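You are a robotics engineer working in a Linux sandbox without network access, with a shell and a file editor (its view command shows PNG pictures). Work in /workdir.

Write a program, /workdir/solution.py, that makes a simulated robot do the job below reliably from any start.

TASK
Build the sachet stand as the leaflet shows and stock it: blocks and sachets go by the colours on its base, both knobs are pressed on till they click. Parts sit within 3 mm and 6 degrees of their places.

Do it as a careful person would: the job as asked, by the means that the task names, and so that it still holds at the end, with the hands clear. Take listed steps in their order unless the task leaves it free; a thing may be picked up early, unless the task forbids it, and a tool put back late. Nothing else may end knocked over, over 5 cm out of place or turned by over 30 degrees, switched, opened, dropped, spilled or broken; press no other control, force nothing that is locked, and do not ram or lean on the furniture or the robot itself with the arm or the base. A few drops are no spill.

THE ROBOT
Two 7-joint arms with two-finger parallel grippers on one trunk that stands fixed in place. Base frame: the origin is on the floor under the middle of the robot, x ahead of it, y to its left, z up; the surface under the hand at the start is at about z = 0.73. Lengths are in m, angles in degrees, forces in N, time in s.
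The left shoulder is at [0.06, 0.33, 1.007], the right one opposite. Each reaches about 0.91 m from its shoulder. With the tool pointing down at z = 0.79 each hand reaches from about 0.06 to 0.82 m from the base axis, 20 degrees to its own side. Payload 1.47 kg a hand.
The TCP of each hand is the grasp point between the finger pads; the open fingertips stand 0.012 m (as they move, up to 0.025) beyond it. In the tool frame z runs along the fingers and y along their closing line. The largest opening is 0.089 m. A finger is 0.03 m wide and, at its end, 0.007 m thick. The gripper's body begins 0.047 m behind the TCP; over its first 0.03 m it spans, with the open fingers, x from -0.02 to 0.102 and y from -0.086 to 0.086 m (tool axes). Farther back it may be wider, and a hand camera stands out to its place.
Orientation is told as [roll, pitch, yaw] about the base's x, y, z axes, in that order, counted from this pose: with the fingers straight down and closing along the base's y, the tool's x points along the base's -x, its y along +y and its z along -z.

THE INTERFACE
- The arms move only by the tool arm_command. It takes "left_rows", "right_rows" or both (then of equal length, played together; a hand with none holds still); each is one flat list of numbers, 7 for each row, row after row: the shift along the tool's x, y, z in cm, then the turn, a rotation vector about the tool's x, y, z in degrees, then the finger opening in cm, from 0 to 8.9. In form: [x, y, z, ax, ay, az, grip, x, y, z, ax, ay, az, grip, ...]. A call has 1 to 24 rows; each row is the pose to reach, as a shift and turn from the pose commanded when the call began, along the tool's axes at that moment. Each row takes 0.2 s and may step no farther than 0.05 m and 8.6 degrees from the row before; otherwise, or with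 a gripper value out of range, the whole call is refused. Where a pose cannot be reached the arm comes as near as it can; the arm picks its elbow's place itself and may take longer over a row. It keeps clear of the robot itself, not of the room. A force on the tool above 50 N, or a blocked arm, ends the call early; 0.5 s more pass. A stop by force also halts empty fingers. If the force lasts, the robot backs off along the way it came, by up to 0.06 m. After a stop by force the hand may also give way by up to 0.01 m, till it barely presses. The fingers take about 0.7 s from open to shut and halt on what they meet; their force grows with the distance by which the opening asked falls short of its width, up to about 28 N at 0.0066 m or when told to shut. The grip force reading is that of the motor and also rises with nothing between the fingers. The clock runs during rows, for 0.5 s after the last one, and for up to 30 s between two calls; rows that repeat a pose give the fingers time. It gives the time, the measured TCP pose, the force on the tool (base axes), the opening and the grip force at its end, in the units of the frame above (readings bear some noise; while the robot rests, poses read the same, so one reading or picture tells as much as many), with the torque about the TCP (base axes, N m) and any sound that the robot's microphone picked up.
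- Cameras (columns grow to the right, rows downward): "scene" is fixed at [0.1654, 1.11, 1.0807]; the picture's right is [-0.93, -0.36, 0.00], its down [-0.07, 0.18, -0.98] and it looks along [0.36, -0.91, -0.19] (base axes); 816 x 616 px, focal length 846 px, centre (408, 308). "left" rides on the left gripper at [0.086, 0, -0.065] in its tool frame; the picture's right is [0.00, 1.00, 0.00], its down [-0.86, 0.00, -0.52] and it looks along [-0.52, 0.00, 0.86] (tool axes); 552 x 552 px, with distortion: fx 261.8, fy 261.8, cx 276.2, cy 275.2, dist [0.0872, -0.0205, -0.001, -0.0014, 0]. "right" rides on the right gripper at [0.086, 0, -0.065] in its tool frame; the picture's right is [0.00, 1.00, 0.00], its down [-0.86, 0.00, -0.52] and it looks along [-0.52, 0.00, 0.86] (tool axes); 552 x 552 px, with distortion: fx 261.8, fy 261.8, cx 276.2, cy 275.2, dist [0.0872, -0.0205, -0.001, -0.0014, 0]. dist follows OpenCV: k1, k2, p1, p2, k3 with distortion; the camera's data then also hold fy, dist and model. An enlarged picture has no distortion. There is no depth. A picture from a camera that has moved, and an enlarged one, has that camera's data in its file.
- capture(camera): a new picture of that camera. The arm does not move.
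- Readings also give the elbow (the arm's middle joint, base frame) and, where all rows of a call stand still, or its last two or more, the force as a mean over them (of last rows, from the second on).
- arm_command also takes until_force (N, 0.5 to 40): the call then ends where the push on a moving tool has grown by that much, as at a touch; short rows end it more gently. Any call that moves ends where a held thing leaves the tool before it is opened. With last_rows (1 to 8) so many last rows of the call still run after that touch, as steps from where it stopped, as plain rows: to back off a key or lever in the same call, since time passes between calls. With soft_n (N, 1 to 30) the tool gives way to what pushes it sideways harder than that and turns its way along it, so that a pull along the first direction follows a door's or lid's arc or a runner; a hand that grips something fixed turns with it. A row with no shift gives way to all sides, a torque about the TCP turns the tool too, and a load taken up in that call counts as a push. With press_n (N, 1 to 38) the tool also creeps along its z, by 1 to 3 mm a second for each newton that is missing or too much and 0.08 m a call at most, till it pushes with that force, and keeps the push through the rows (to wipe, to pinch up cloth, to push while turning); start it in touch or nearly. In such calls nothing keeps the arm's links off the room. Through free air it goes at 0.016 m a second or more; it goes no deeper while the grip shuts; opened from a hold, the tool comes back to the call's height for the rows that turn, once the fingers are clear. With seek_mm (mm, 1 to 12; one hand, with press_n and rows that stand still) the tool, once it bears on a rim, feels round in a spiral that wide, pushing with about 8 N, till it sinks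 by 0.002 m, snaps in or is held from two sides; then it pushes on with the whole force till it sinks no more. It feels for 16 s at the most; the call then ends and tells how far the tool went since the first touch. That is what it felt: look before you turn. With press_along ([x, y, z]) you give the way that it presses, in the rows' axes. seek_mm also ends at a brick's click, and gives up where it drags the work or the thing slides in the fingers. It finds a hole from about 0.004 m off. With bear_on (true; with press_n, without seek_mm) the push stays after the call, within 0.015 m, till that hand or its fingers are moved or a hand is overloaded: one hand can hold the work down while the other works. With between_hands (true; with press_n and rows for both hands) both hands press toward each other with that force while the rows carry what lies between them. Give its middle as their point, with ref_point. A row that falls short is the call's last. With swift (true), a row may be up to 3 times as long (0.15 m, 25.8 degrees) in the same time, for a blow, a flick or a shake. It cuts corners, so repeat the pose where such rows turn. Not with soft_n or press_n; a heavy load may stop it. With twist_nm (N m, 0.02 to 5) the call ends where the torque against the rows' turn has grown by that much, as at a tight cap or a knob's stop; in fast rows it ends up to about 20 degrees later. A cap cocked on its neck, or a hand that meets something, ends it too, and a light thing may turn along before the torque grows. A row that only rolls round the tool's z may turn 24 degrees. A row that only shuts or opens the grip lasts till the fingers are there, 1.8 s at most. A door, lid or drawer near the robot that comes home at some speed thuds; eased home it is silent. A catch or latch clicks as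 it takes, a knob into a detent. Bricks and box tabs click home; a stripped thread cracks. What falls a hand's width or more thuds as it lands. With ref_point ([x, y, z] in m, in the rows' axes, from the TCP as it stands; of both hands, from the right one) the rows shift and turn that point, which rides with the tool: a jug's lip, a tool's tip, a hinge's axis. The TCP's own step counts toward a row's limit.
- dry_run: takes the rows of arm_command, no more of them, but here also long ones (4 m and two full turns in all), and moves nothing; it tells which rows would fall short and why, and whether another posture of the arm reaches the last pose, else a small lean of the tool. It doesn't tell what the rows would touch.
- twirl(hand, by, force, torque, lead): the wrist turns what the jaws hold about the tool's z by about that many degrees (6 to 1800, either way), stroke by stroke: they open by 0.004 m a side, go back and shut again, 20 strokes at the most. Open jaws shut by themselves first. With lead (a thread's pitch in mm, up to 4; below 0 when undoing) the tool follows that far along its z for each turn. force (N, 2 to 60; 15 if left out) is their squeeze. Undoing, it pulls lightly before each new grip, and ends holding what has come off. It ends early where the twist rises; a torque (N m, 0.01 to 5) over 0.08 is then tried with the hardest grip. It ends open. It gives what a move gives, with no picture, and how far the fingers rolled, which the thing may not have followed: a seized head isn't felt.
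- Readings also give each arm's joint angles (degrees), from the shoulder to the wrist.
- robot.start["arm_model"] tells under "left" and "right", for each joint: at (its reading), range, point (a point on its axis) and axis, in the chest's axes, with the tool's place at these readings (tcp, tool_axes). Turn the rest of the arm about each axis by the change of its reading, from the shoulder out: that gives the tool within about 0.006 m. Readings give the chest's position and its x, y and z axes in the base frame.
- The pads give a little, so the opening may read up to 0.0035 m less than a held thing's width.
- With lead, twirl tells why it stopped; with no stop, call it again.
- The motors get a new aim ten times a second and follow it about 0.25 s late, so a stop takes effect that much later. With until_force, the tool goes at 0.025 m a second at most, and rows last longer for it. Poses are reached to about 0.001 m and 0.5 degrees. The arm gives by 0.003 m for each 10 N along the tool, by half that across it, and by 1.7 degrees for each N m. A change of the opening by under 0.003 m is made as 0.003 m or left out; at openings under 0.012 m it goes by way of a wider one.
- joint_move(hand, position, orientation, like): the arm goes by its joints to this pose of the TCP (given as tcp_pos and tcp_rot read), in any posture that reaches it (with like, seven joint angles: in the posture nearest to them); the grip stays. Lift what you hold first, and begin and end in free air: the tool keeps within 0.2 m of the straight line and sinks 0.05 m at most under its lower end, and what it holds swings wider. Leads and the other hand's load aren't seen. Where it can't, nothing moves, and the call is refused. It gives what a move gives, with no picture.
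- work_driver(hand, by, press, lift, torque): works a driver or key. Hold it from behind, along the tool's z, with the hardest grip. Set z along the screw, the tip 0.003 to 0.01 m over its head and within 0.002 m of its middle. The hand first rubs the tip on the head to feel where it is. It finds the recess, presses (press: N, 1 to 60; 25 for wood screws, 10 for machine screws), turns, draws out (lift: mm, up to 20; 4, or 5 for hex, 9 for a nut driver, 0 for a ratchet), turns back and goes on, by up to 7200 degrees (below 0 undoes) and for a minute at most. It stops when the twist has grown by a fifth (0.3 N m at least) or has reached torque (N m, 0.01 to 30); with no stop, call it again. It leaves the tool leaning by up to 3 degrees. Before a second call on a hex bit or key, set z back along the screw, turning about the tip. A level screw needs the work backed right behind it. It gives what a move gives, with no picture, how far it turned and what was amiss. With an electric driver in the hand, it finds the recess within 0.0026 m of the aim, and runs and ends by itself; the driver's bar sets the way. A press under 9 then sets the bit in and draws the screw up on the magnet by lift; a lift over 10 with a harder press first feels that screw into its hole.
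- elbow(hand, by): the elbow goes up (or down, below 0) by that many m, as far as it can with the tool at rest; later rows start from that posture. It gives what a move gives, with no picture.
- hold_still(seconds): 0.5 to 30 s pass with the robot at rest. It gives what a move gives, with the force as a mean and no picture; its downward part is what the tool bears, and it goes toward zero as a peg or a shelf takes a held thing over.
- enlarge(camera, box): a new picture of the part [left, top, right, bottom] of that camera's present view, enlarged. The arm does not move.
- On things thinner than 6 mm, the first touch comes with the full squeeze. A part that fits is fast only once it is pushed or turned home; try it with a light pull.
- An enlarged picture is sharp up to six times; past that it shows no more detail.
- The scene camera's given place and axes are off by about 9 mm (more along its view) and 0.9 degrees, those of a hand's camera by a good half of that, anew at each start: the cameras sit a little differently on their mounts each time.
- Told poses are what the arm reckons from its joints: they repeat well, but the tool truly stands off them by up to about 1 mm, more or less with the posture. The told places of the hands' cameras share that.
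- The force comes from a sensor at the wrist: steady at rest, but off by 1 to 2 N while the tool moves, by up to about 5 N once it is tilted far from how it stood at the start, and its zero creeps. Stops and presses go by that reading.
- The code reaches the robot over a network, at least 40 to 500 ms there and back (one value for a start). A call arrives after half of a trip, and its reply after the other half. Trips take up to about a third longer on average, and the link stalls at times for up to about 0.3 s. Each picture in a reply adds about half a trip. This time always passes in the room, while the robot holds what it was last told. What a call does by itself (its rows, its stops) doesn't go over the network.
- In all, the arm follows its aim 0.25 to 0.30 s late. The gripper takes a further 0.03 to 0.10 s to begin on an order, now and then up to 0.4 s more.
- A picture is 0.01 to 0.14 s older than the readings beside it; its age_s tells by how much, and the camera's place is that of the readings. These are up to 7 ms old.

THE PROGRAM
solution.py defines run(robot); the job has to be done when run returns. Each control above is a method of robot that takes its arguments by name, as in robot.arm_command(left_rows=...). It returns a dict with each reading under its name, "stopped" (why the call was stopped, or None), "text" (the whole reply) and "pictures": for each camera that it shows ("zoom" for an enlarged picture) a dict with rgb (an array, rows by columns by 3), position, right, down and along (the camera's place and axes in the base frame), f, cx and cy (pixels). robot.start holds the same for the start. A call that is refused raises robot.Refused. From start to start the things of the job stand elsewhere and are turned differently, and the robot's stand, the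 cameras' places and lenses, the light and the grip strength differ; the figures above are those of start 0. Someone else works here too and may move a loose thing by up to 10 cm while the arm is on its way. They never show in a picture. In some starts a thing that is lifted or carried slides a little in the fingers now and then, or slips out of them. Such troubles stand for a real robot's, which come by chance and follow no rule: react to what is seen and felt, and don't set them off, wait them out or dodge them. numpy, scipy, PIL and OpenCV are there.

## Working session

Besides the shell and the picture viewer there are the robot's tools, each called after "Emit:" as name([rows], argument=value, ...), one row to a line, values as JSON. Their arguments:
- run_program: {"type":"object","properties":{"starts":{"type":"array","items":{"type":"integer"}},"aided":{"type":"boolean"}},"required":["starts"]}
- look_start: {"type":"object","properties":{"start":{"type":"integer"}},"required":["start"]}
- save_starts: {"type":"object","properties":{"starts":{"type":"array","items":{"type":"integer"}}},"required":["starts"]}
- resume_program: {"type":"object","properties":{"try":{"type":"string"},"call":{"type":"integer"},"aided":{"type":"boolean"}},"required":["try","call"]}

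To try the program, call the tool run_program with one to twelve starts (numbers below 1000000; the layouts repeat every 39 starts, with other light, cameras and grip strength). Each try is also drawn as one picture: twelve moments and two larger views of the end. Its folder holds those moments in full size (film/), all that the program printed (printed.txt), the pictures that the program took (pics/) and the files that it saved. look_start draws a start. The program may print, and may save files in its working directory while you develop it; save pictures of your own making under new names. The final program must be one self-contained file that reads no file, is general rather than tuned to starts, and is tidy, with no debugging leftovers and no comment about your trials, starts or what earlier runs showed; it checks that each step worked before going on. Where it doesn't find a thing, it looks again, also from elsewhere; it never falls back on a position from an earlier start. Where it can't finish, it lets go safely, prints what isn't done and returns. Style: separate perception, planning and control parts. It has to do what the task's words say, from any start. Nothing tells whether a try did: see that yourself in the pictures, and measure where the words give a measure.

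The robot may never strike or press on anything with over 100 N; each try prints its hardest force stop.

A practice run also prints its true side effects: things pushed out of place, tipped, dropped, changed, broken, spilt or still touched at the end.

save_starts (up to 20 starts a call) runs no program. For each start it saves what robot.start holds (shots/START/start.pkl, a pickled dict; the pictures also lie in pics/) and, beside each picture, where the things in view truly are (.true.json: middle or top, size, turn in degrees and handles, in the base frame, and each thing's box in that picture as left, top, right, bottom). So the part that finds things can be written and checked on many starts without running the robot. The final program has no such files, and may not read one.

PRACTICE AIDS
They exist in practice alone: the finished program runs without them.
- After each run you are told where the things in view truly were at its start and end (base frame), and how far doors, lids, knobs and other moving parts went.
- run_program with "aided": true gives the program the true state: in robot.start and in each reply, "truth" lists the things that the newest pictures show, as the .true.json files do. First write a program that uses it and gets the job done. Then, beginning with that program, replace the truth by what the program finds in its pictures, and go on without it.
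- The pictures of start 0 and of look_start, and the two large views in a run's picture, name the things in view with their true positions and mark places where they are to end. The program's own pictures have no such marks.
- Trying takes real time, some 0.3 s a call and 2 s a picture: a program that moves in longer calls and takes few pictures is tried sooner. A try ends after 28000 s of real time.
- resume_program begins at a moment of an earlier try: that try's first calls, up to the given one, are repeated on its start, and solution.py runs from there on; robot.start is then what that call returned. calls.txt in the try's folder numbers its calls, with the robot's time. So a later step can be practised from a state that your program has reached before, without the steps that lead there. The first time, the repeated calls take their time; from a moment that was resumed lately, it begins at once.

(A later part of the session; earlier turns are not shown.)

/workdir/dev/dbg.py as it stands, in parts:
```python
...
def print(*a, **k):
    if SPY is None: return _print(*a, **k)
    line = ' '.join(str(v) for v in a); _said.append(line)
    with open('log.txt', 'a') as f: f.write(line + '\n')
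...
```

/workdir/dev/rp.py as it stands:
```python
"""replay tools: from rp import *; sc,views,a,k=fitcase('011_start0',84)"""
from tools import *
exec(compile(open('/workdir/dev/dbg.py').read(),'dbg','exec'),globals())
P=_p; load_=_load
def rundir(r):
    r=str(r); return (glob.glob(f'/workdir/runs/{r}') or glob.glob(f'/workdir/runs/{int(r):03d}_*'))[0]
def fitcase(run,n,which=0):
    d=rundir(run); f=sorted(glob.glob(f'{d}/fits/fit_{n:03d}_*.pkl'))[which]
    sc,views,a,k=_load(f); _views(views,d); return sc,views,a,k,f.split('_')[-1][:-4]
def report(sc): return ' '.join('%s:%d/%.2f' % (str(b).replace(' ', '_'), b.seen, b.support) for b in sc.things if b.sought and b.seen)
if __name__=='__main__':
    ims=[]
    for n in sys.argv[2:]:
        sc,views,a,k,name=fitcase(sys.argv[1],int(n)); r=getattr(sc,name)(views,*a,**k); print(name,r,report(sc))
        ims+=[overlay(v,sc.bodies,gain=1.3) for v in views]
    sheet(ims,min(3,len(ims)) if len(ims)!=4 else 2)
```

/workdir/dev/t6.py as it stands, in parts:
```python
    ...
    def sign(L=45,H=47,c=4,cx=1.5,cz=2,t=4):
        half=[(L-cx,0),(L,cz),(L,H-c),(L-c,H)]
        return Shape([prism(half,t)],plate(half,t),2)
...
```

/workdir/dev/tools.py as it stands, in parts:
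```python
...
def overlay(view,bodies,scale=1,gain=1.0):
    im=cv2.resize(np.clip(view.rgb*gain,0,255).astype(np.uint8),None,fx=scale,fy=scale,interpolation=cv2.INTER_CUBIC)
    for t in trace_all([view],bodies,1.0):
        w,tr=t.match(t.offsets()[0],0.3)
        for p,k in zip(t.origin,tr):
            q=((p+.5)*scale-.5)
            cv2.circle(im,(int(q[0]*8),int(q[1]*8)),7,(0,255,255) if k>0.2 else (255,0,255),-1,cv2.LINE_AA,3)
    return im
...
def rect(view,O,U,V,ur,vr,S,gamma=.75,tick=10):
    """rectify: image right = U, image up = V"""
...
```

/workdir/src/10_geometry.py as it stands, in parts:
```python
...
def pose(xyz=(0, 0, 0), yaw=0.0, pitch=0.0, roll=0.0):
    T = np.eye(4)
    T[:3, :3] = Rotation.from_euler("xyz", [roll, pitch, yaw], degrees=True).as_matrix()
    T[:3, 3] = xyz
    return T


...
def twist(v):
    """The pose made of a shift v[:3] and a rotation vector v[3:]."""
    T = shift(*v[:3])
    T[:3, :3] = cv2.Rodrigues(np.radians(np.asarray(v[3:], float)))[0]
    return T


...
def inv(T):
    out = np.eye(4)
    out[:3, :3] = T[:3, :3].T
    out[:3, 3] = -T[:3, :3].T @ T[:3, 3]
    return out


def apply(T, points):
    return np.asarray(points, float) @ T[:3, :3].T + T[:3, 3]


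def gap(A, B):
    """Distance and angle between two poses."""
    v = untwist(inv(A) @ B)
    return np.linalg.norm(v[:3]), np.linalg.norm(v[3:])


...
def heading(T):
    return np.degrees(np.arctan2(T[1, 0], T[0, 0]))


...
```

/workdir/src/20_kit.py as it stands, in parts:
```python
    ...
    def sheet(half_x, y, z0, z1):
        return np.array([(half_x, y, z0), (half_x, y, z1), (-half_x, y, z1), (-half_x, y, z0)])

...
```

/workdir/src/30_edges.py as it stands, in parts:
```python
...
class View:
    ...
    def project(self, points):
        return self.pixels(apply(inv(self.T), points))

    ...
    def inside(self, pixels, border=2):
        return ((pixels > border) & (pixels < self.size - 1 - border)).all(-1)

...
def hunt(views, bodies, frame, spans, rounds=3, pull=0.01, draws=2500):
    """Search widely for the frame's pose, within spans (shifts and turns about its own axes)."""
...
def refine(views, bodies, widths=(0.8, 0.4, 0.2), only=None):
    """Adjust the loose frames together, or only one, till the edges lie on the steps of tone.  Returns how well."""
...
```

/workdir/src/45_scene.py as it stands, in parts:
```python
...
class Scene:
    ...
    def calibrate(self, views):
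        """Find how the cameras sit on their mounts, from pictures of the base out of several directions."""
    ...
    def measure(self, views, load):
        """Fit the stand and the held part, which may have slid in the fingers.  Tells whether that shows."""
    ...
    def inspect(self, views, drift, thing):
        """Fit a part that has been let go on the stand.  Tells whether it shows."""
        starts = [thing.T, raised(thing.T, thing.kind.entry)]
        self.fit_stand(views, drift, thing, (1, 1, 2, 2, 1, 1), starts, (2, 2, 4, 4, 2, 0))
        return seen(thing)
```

View /workdir/tmp/m.png

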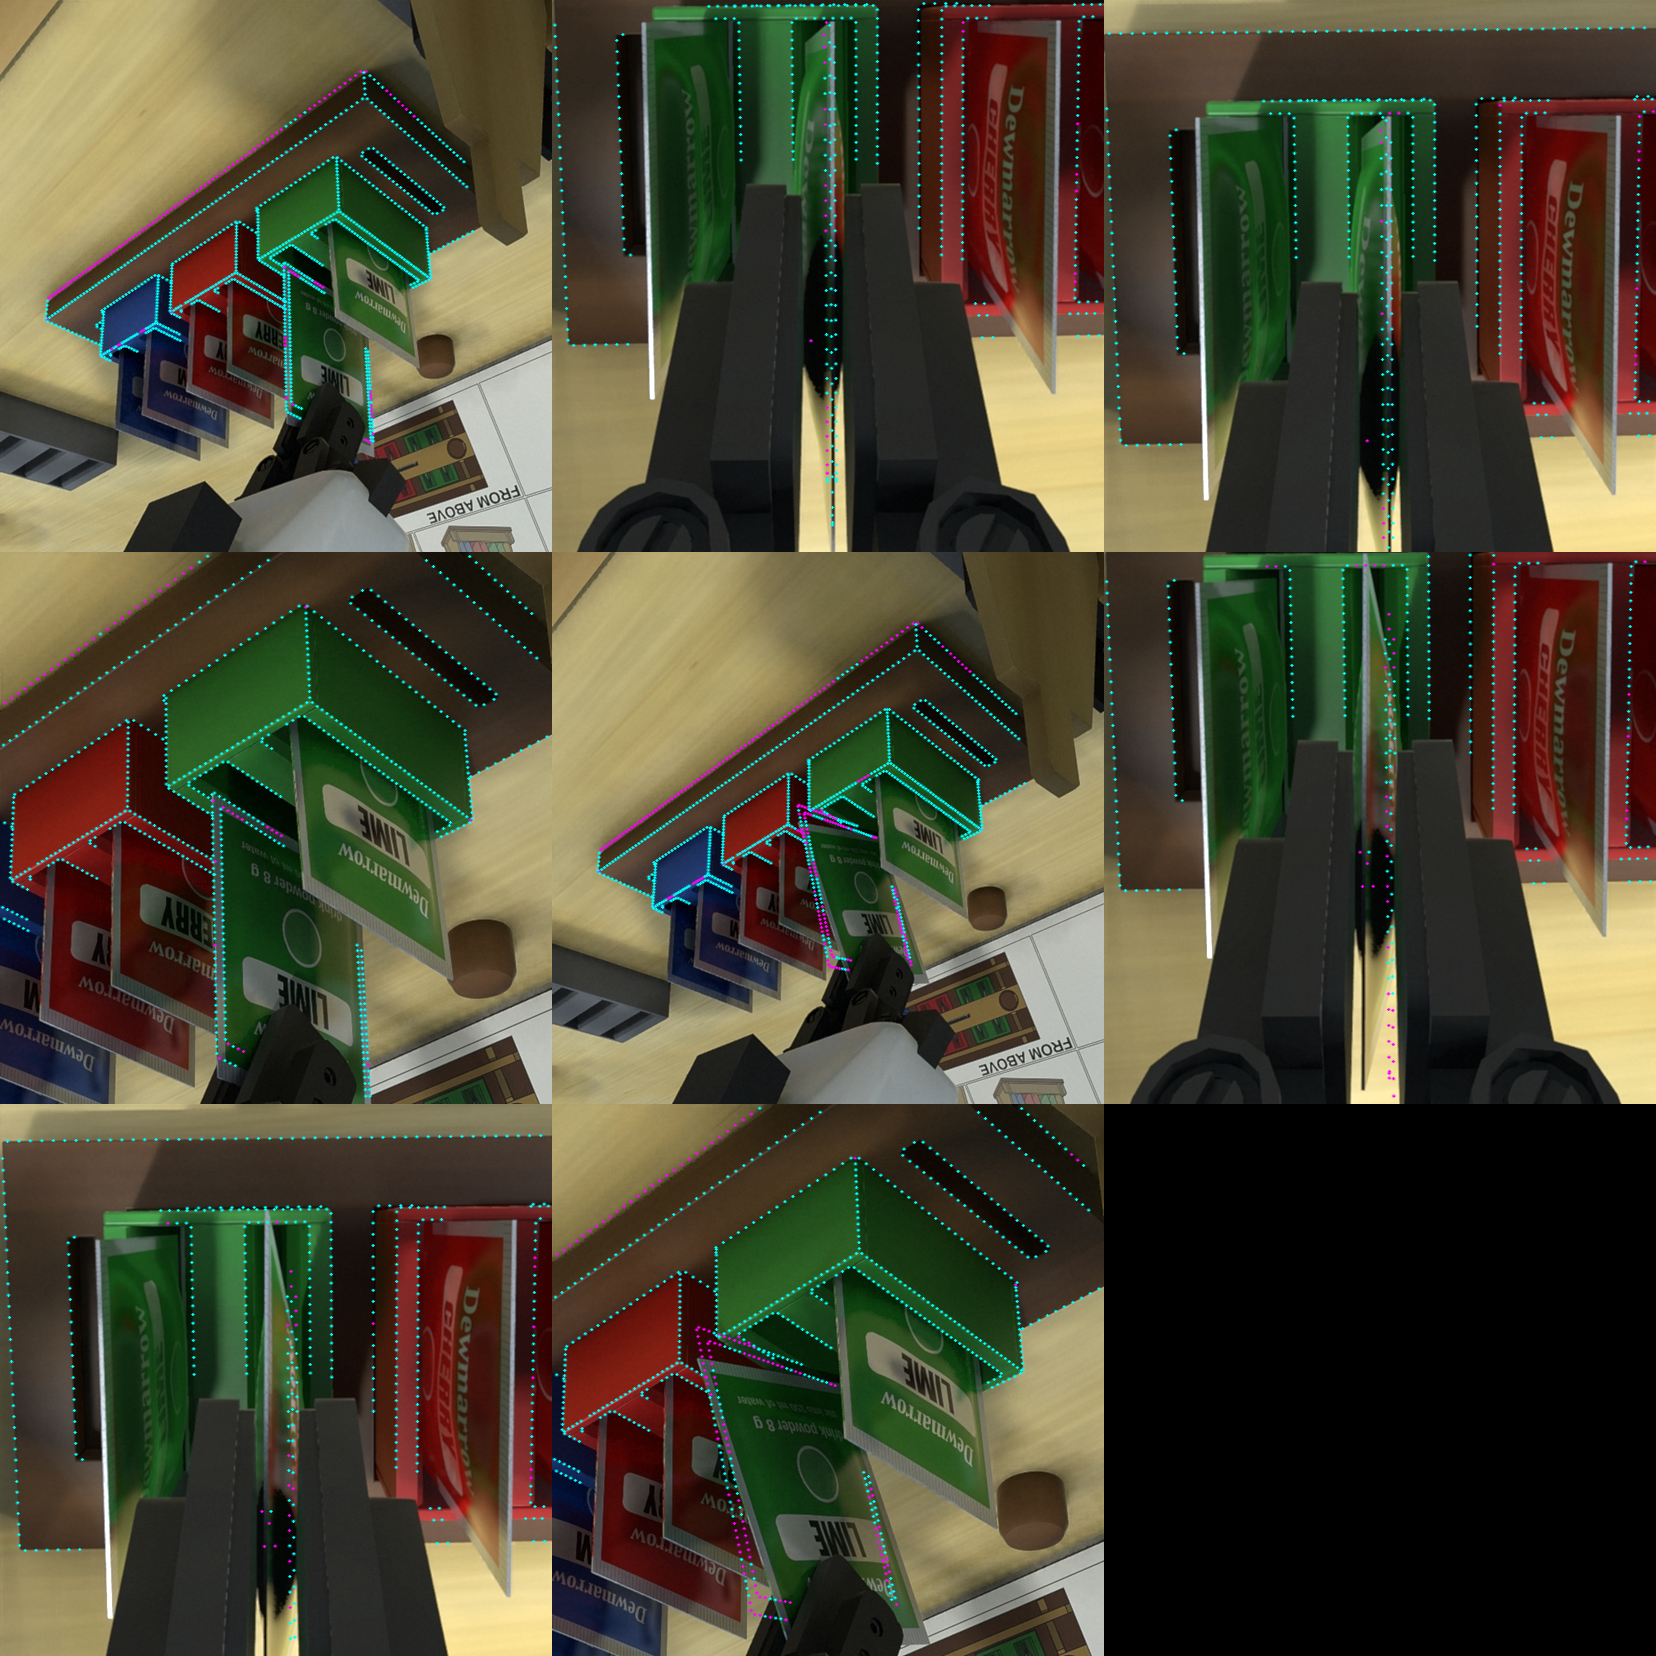

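```bash
cd /workdir && cat > tmp/a.py <<'E'
from rp import *
ims=[]
for r,n in (('020_start11',237),('020_start11',242),('020_start11',257)):
    sc,views,a,k,name=fitcase(r,n); sc.measure(views,*a); th=a[0]; hold=th.parent
    T0=hold.T.copy(); res=[]
    for b in sc.things: b.sought=b is th
    t=time.time()
    for d in itertools.product((-4,0,4),(-4,0,4),(-6,0,6)):
        hold.T=T0@twist([d[0],0,d[1],0,d[2],0]); hunt(views,sc.bodies,hold,(3,1,3,2.5,4,0),3); hold.prior=hold.T.copy()
        s=refine(views,sc.bodies,(0.6,0.3),hold); res.append((s,th.support,hold.T.copy()))
    res.sort(key=lambda r:-r[0]); print(n,P(T0),time.time()-t)
    last=None
    for s,su,T in res[:14]:
        if last is None or gap(last,T)[0]>0.5: print('  %.3f %.2f'%(s,su),P(T))
        last=T
    hold.T=res[0][2]; ims.append(overlay(views[-1],sc.bodies,gain=1.5,scale=1))
sheet(ims,3)
E
./py tmp/a.py
```

```text
237 (-1.9 0.9 5.3 | 0.2 3.4 -0.2) 2.2177932262420654
  0.579 0.92 (-0.9 1.6 5.1 | 1.1 2.4 0.1)
  0.576 0.91 (-1.4 1.5 6.0 | 0.5 3.1 -0.3)
  0.574 0.92 (-0.9 1.4 4.8 | 1.2 2.2 0.2)
  0.571 0.91 (-1.3 1.4 5.4 | 0.8 2.8 -0.1)
  0.567 0.90 (-1.8 1.1 5.6 | 0.3 3.4 -0.3)
  0.562 0.88 (-2.0 0.8 5.2 | 0.2 3.5 -0.3)
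  0.546 0.85 (-3.5 1.7 10.6 | 1.4 2.0 0.2)
  0.537 0.85 (-3.0 1.2 8.3 | 0.7 2.9 -0.1)
  0.535 0.86 (0.6 1.2 1.1 | 0.9 2.7 0.1)
242 (-1.7 0.9 5.7 | 0.1 3.5 -0.4) 2.660151481628418
  0.601 0.92 (-1.3 1.5 6.3 | 0.3 3.3 -0.3)
  0.595 0.92 (-1.0 1.5 5.7 | 0.7 2.7 -0.1)
  0.589 0.90 (-1.7 1.0 5.7 | 0.1 3.5 -0.4)
  0.589 0.93 (-0.6 1.3 4.5 | 1.3 2.0 0.3)
  0.589 0.91 (-1.7 1.0 5.8 | 0.2 3.5 -0.4)
  0.588 0.91 (0.8 1.2 1.2 | 1.1 2.2 0.2)
  0.587 0.92 (-2.9 1.1 8.6 | 0.6 2.9 -0.2)
  0.575 0.88 (-2.0 1.6 8.2 | 1.4 1.8 0.2)
257 (-5.1 1.9 6.4 | -1.2 -8.9 -1.3) 2.646758794784546
  0.454 0.69 (0.6 1.7 16.2 | -0.8 -19.4 -1.2)
  0.439 0.69 (2.6 2.8 1.9 | 1.2 -15.2 -1.4)
  0.404 0.61 (2.2 2.9 11.5 | -3.3 -16.6 -1.5)
  0.347 0.59 (-3.2 2.6 1.8 | -3.9 -16.4 -1.9)
  0.343 0.54 (-5.7 2.5 4.1 | -4.2 -17.2 -2.0)
  0.333 0.59 (-1.7 2.8 5.2 | -1.1 -9.5 -1.6)
  0.333 0.58 (-1.9 3.0 5.8 | 1.0 -11.2 -1.4)
  0.331 0.58 (-6.7 3.1 4.9 | 0.8 -4.9 -1.6)
  0.327 0.60 (0.7 2.9 9.1 | -3.4 -11.0 -1.6)
  0.324 0.59 (0.8 2.8 13.9 | -0.4 -13.4 -1.5)
  0.323 0.56 (-6.6 3.1 5.0 | 0.7 -5.0 -1.6)
  0.322 0.60 (-8.6 3.1 8.1 | 0.4 -4.7 -1.6)
```

View /workdir/tmp/m.png

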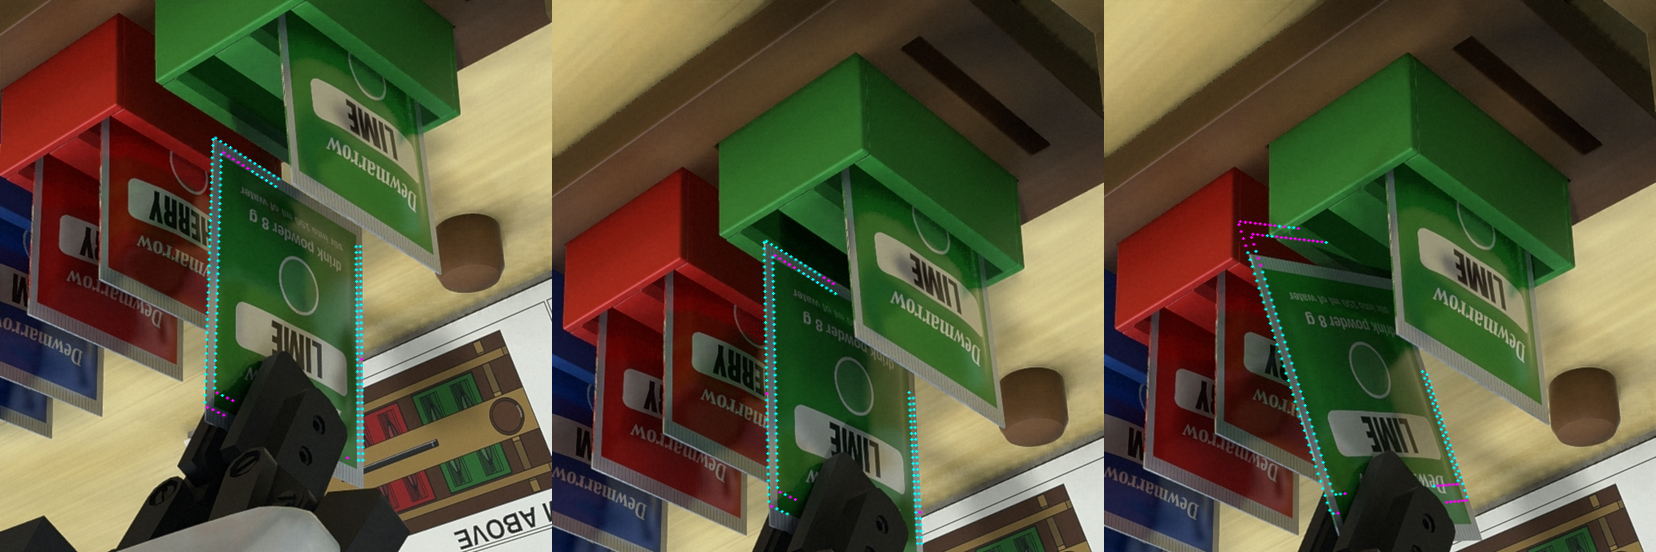

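```bash
cd /workdir && cat > tmp/a.py <<'E'
from rp import *
ims=[]
for r,n in (('020_start11',237),):
    sc,views,a,k,name=fitcase(r,n); sc.measure(views,*a); th=a[0]; hold=th.parent
    for b in sc.things: b.sought=b is th
    for v in ([-0.9,1.6,5.1,1.1,2.4,0.1],[0.8,1.2,1.2,1.1,2.2,0.2]):
        hold.T=twist(v); hold.prior=hold.T.copy(); print(refine(views,sc.bodies,(0.4,0.3),hold),P(hold.T))
        ims.append(overlay(views[-1],sc.bodies,gain=1.8,scale=2)[200:1050,330:830])
        ims.append(overlay(views[1],sc.bodies,gain=1.8,scale=2)[0:850,400:700])
cv2.imwrite('tmp/m.png',np.hstack(ims)[...,::-1])
E
./py tmp/a.py
```

```text
0.576588178375976 (-1.0 1.5 5.0 | 1.1 2.4 0.1)
0.5422845907966344 (0.7 1.3 1.1 | 1.1 2.3 0.3)
```

View /workdir/tmp/m.png

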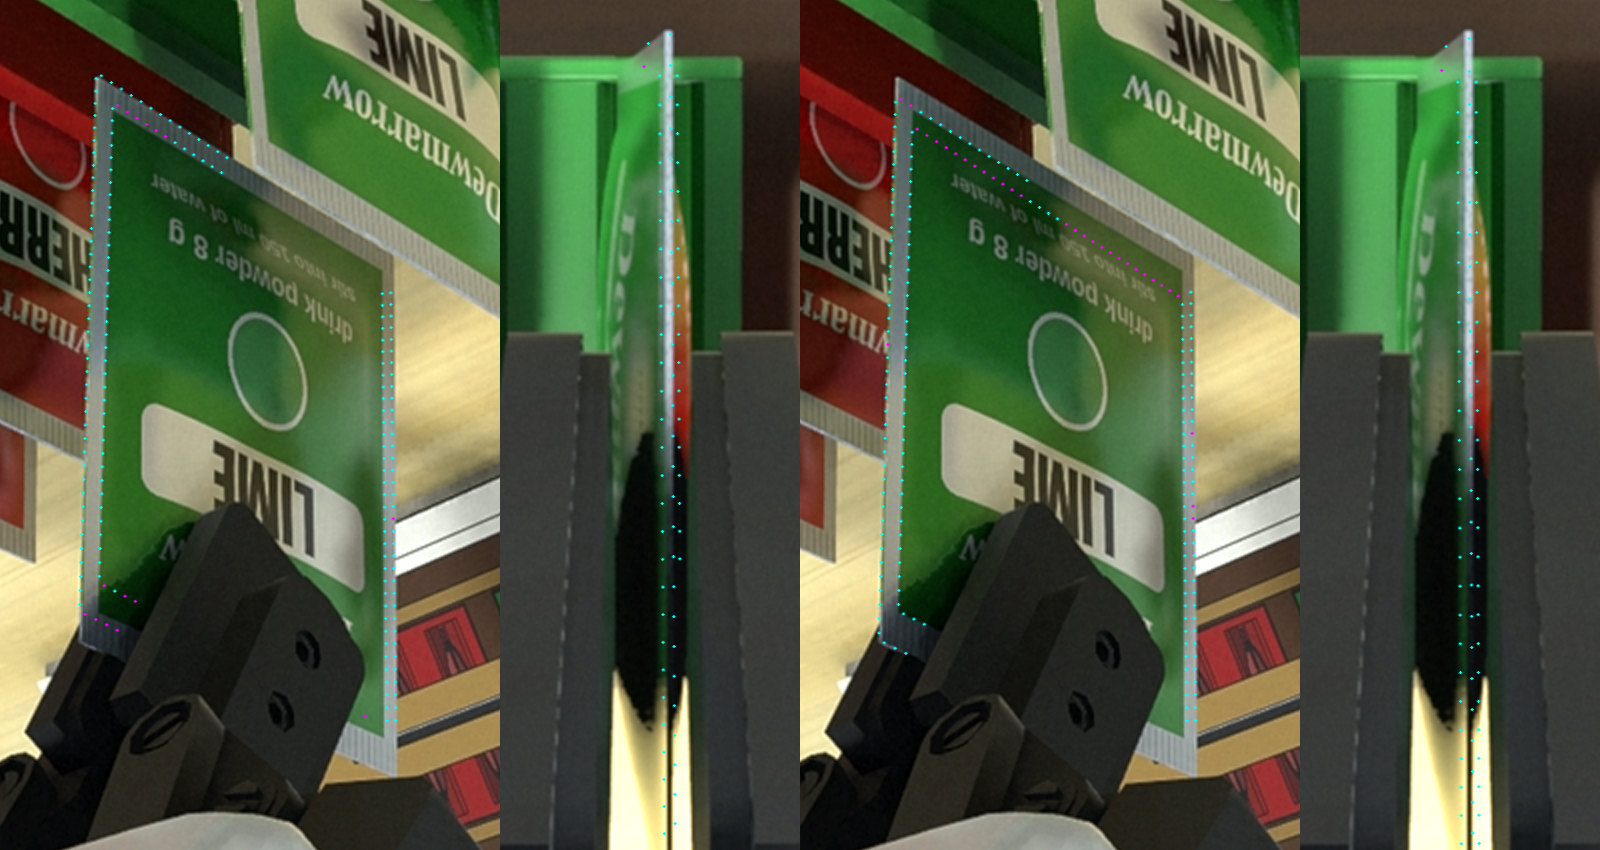

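```bash
cd /workdir && cat > tmp/a.py <<'E'
from rp import *
ims=[]
for r,n in (('020_start11',237),('020_start12',None),('020_start3',None),('020_start9',None)):
    if n is None:
        ls=[l for l in open(f'runs/{r}/log.txt') if '_measure' in l and 'sachet' in l]; n=int(ls[0].split('_')[1])
    sc,views,a,k,name=fitcase(r,n); sc.measure(views,*a); th=a[0]; W=th.world; print(P(th.parent.T))
    ims.append(rect(views[-1],W[:3,3],W[:3,0],W[:3,2],(-40,40),(-10,92),5,tick=10))
cv2.imwrite('tmp/m.png',np.hstack(ims)[...,::-1])
E
./py tmp/a.py
```

```text
(-1.9 0.9 5.3 | 0.2 3.4 -0.2)
(-0.3 -0.3 -0.8 | 0.7 -0.3 -0.1)
(0.6 -0.4 0.6 | 0.8 0.0 0.2)
(0.6 0.1 0.2 | 0.9 0.2 0.1)
```

View /workdir/tmp/m.png

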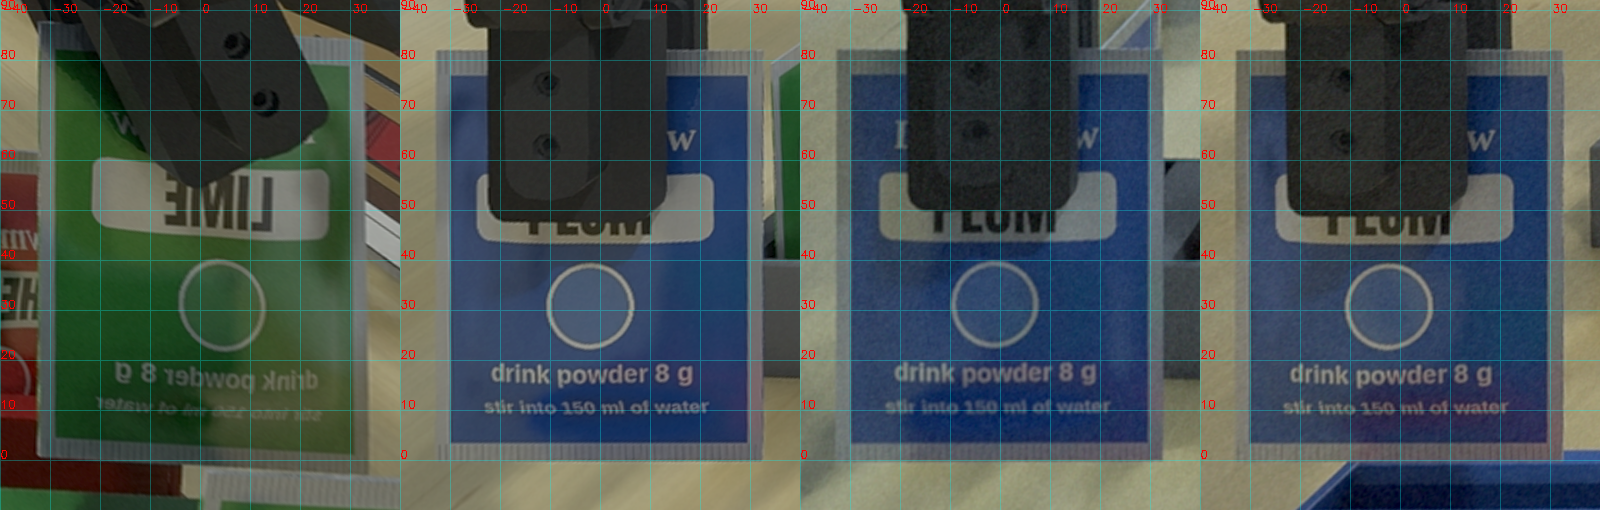

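```bash
cd /workdir && cat > tmp/a.py <<'E'
from rp import *
ims=[]
for r in ('020_start5','020_start9','020_start3','020_start1'):
    ls=[l for l in open(f'runs/{r}/log.txt') if '_inspect' in l]; n=int(ls[-1].split('_')[1])
    sc,views,a,k,name=fitcase(r,n); sc.inspect(views,*a); th=a[1]; W=th.world
    e=apply(inv(W),views[-1].T[:3,3]); print(e,heading(W)); s=np.sign(e[1])
    ims.append(rect(views[-1],apply(W,[0,2*s,0]),-s*W[:3,0],W[:3,2],(-50,50),(-5,55),4,tick=10))
r='020_start1'
ls=[l for l in open(f'runs/{r}/log.txt') if '_calibrate' in l]; n=int(ls[-1].split('_')[1])
sc,views,a,k,name=fitcase(r,n); sc.calibrate(views)
W=pose((645,84,735))
for v in views:
    e=apply(inv(W),v.T[:3,3]); s=np.sign(e[1])
    if abs(e[1])>130 and v.inside(v.project(apply(W,[[0,0,20]])))[0] and len(ims)<8: print(e); ims.append(rect(v,apply(W,[0,2*s,0]),-s*W[:3,0],W[:3,2],(-50,50),(-5,55),4,tick=10))
sheet(ims,4)
E
./py tmp/a.py
```

```text
[ 319.33 -250.61  171.17] -91.52197880471978
[ 315.77 -274.74  171.46] -88.15946978146842
[-368.65  200.32  177.52] 93.15706751762546
[322.98 288.19 172.89] 88.82637795288515
[  29.76 -273.5   434.29]
[-143.34 -257.7   366.62]
[-143.34 -257.44  366.93]
[  56.5  -211.45  399.32]
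```

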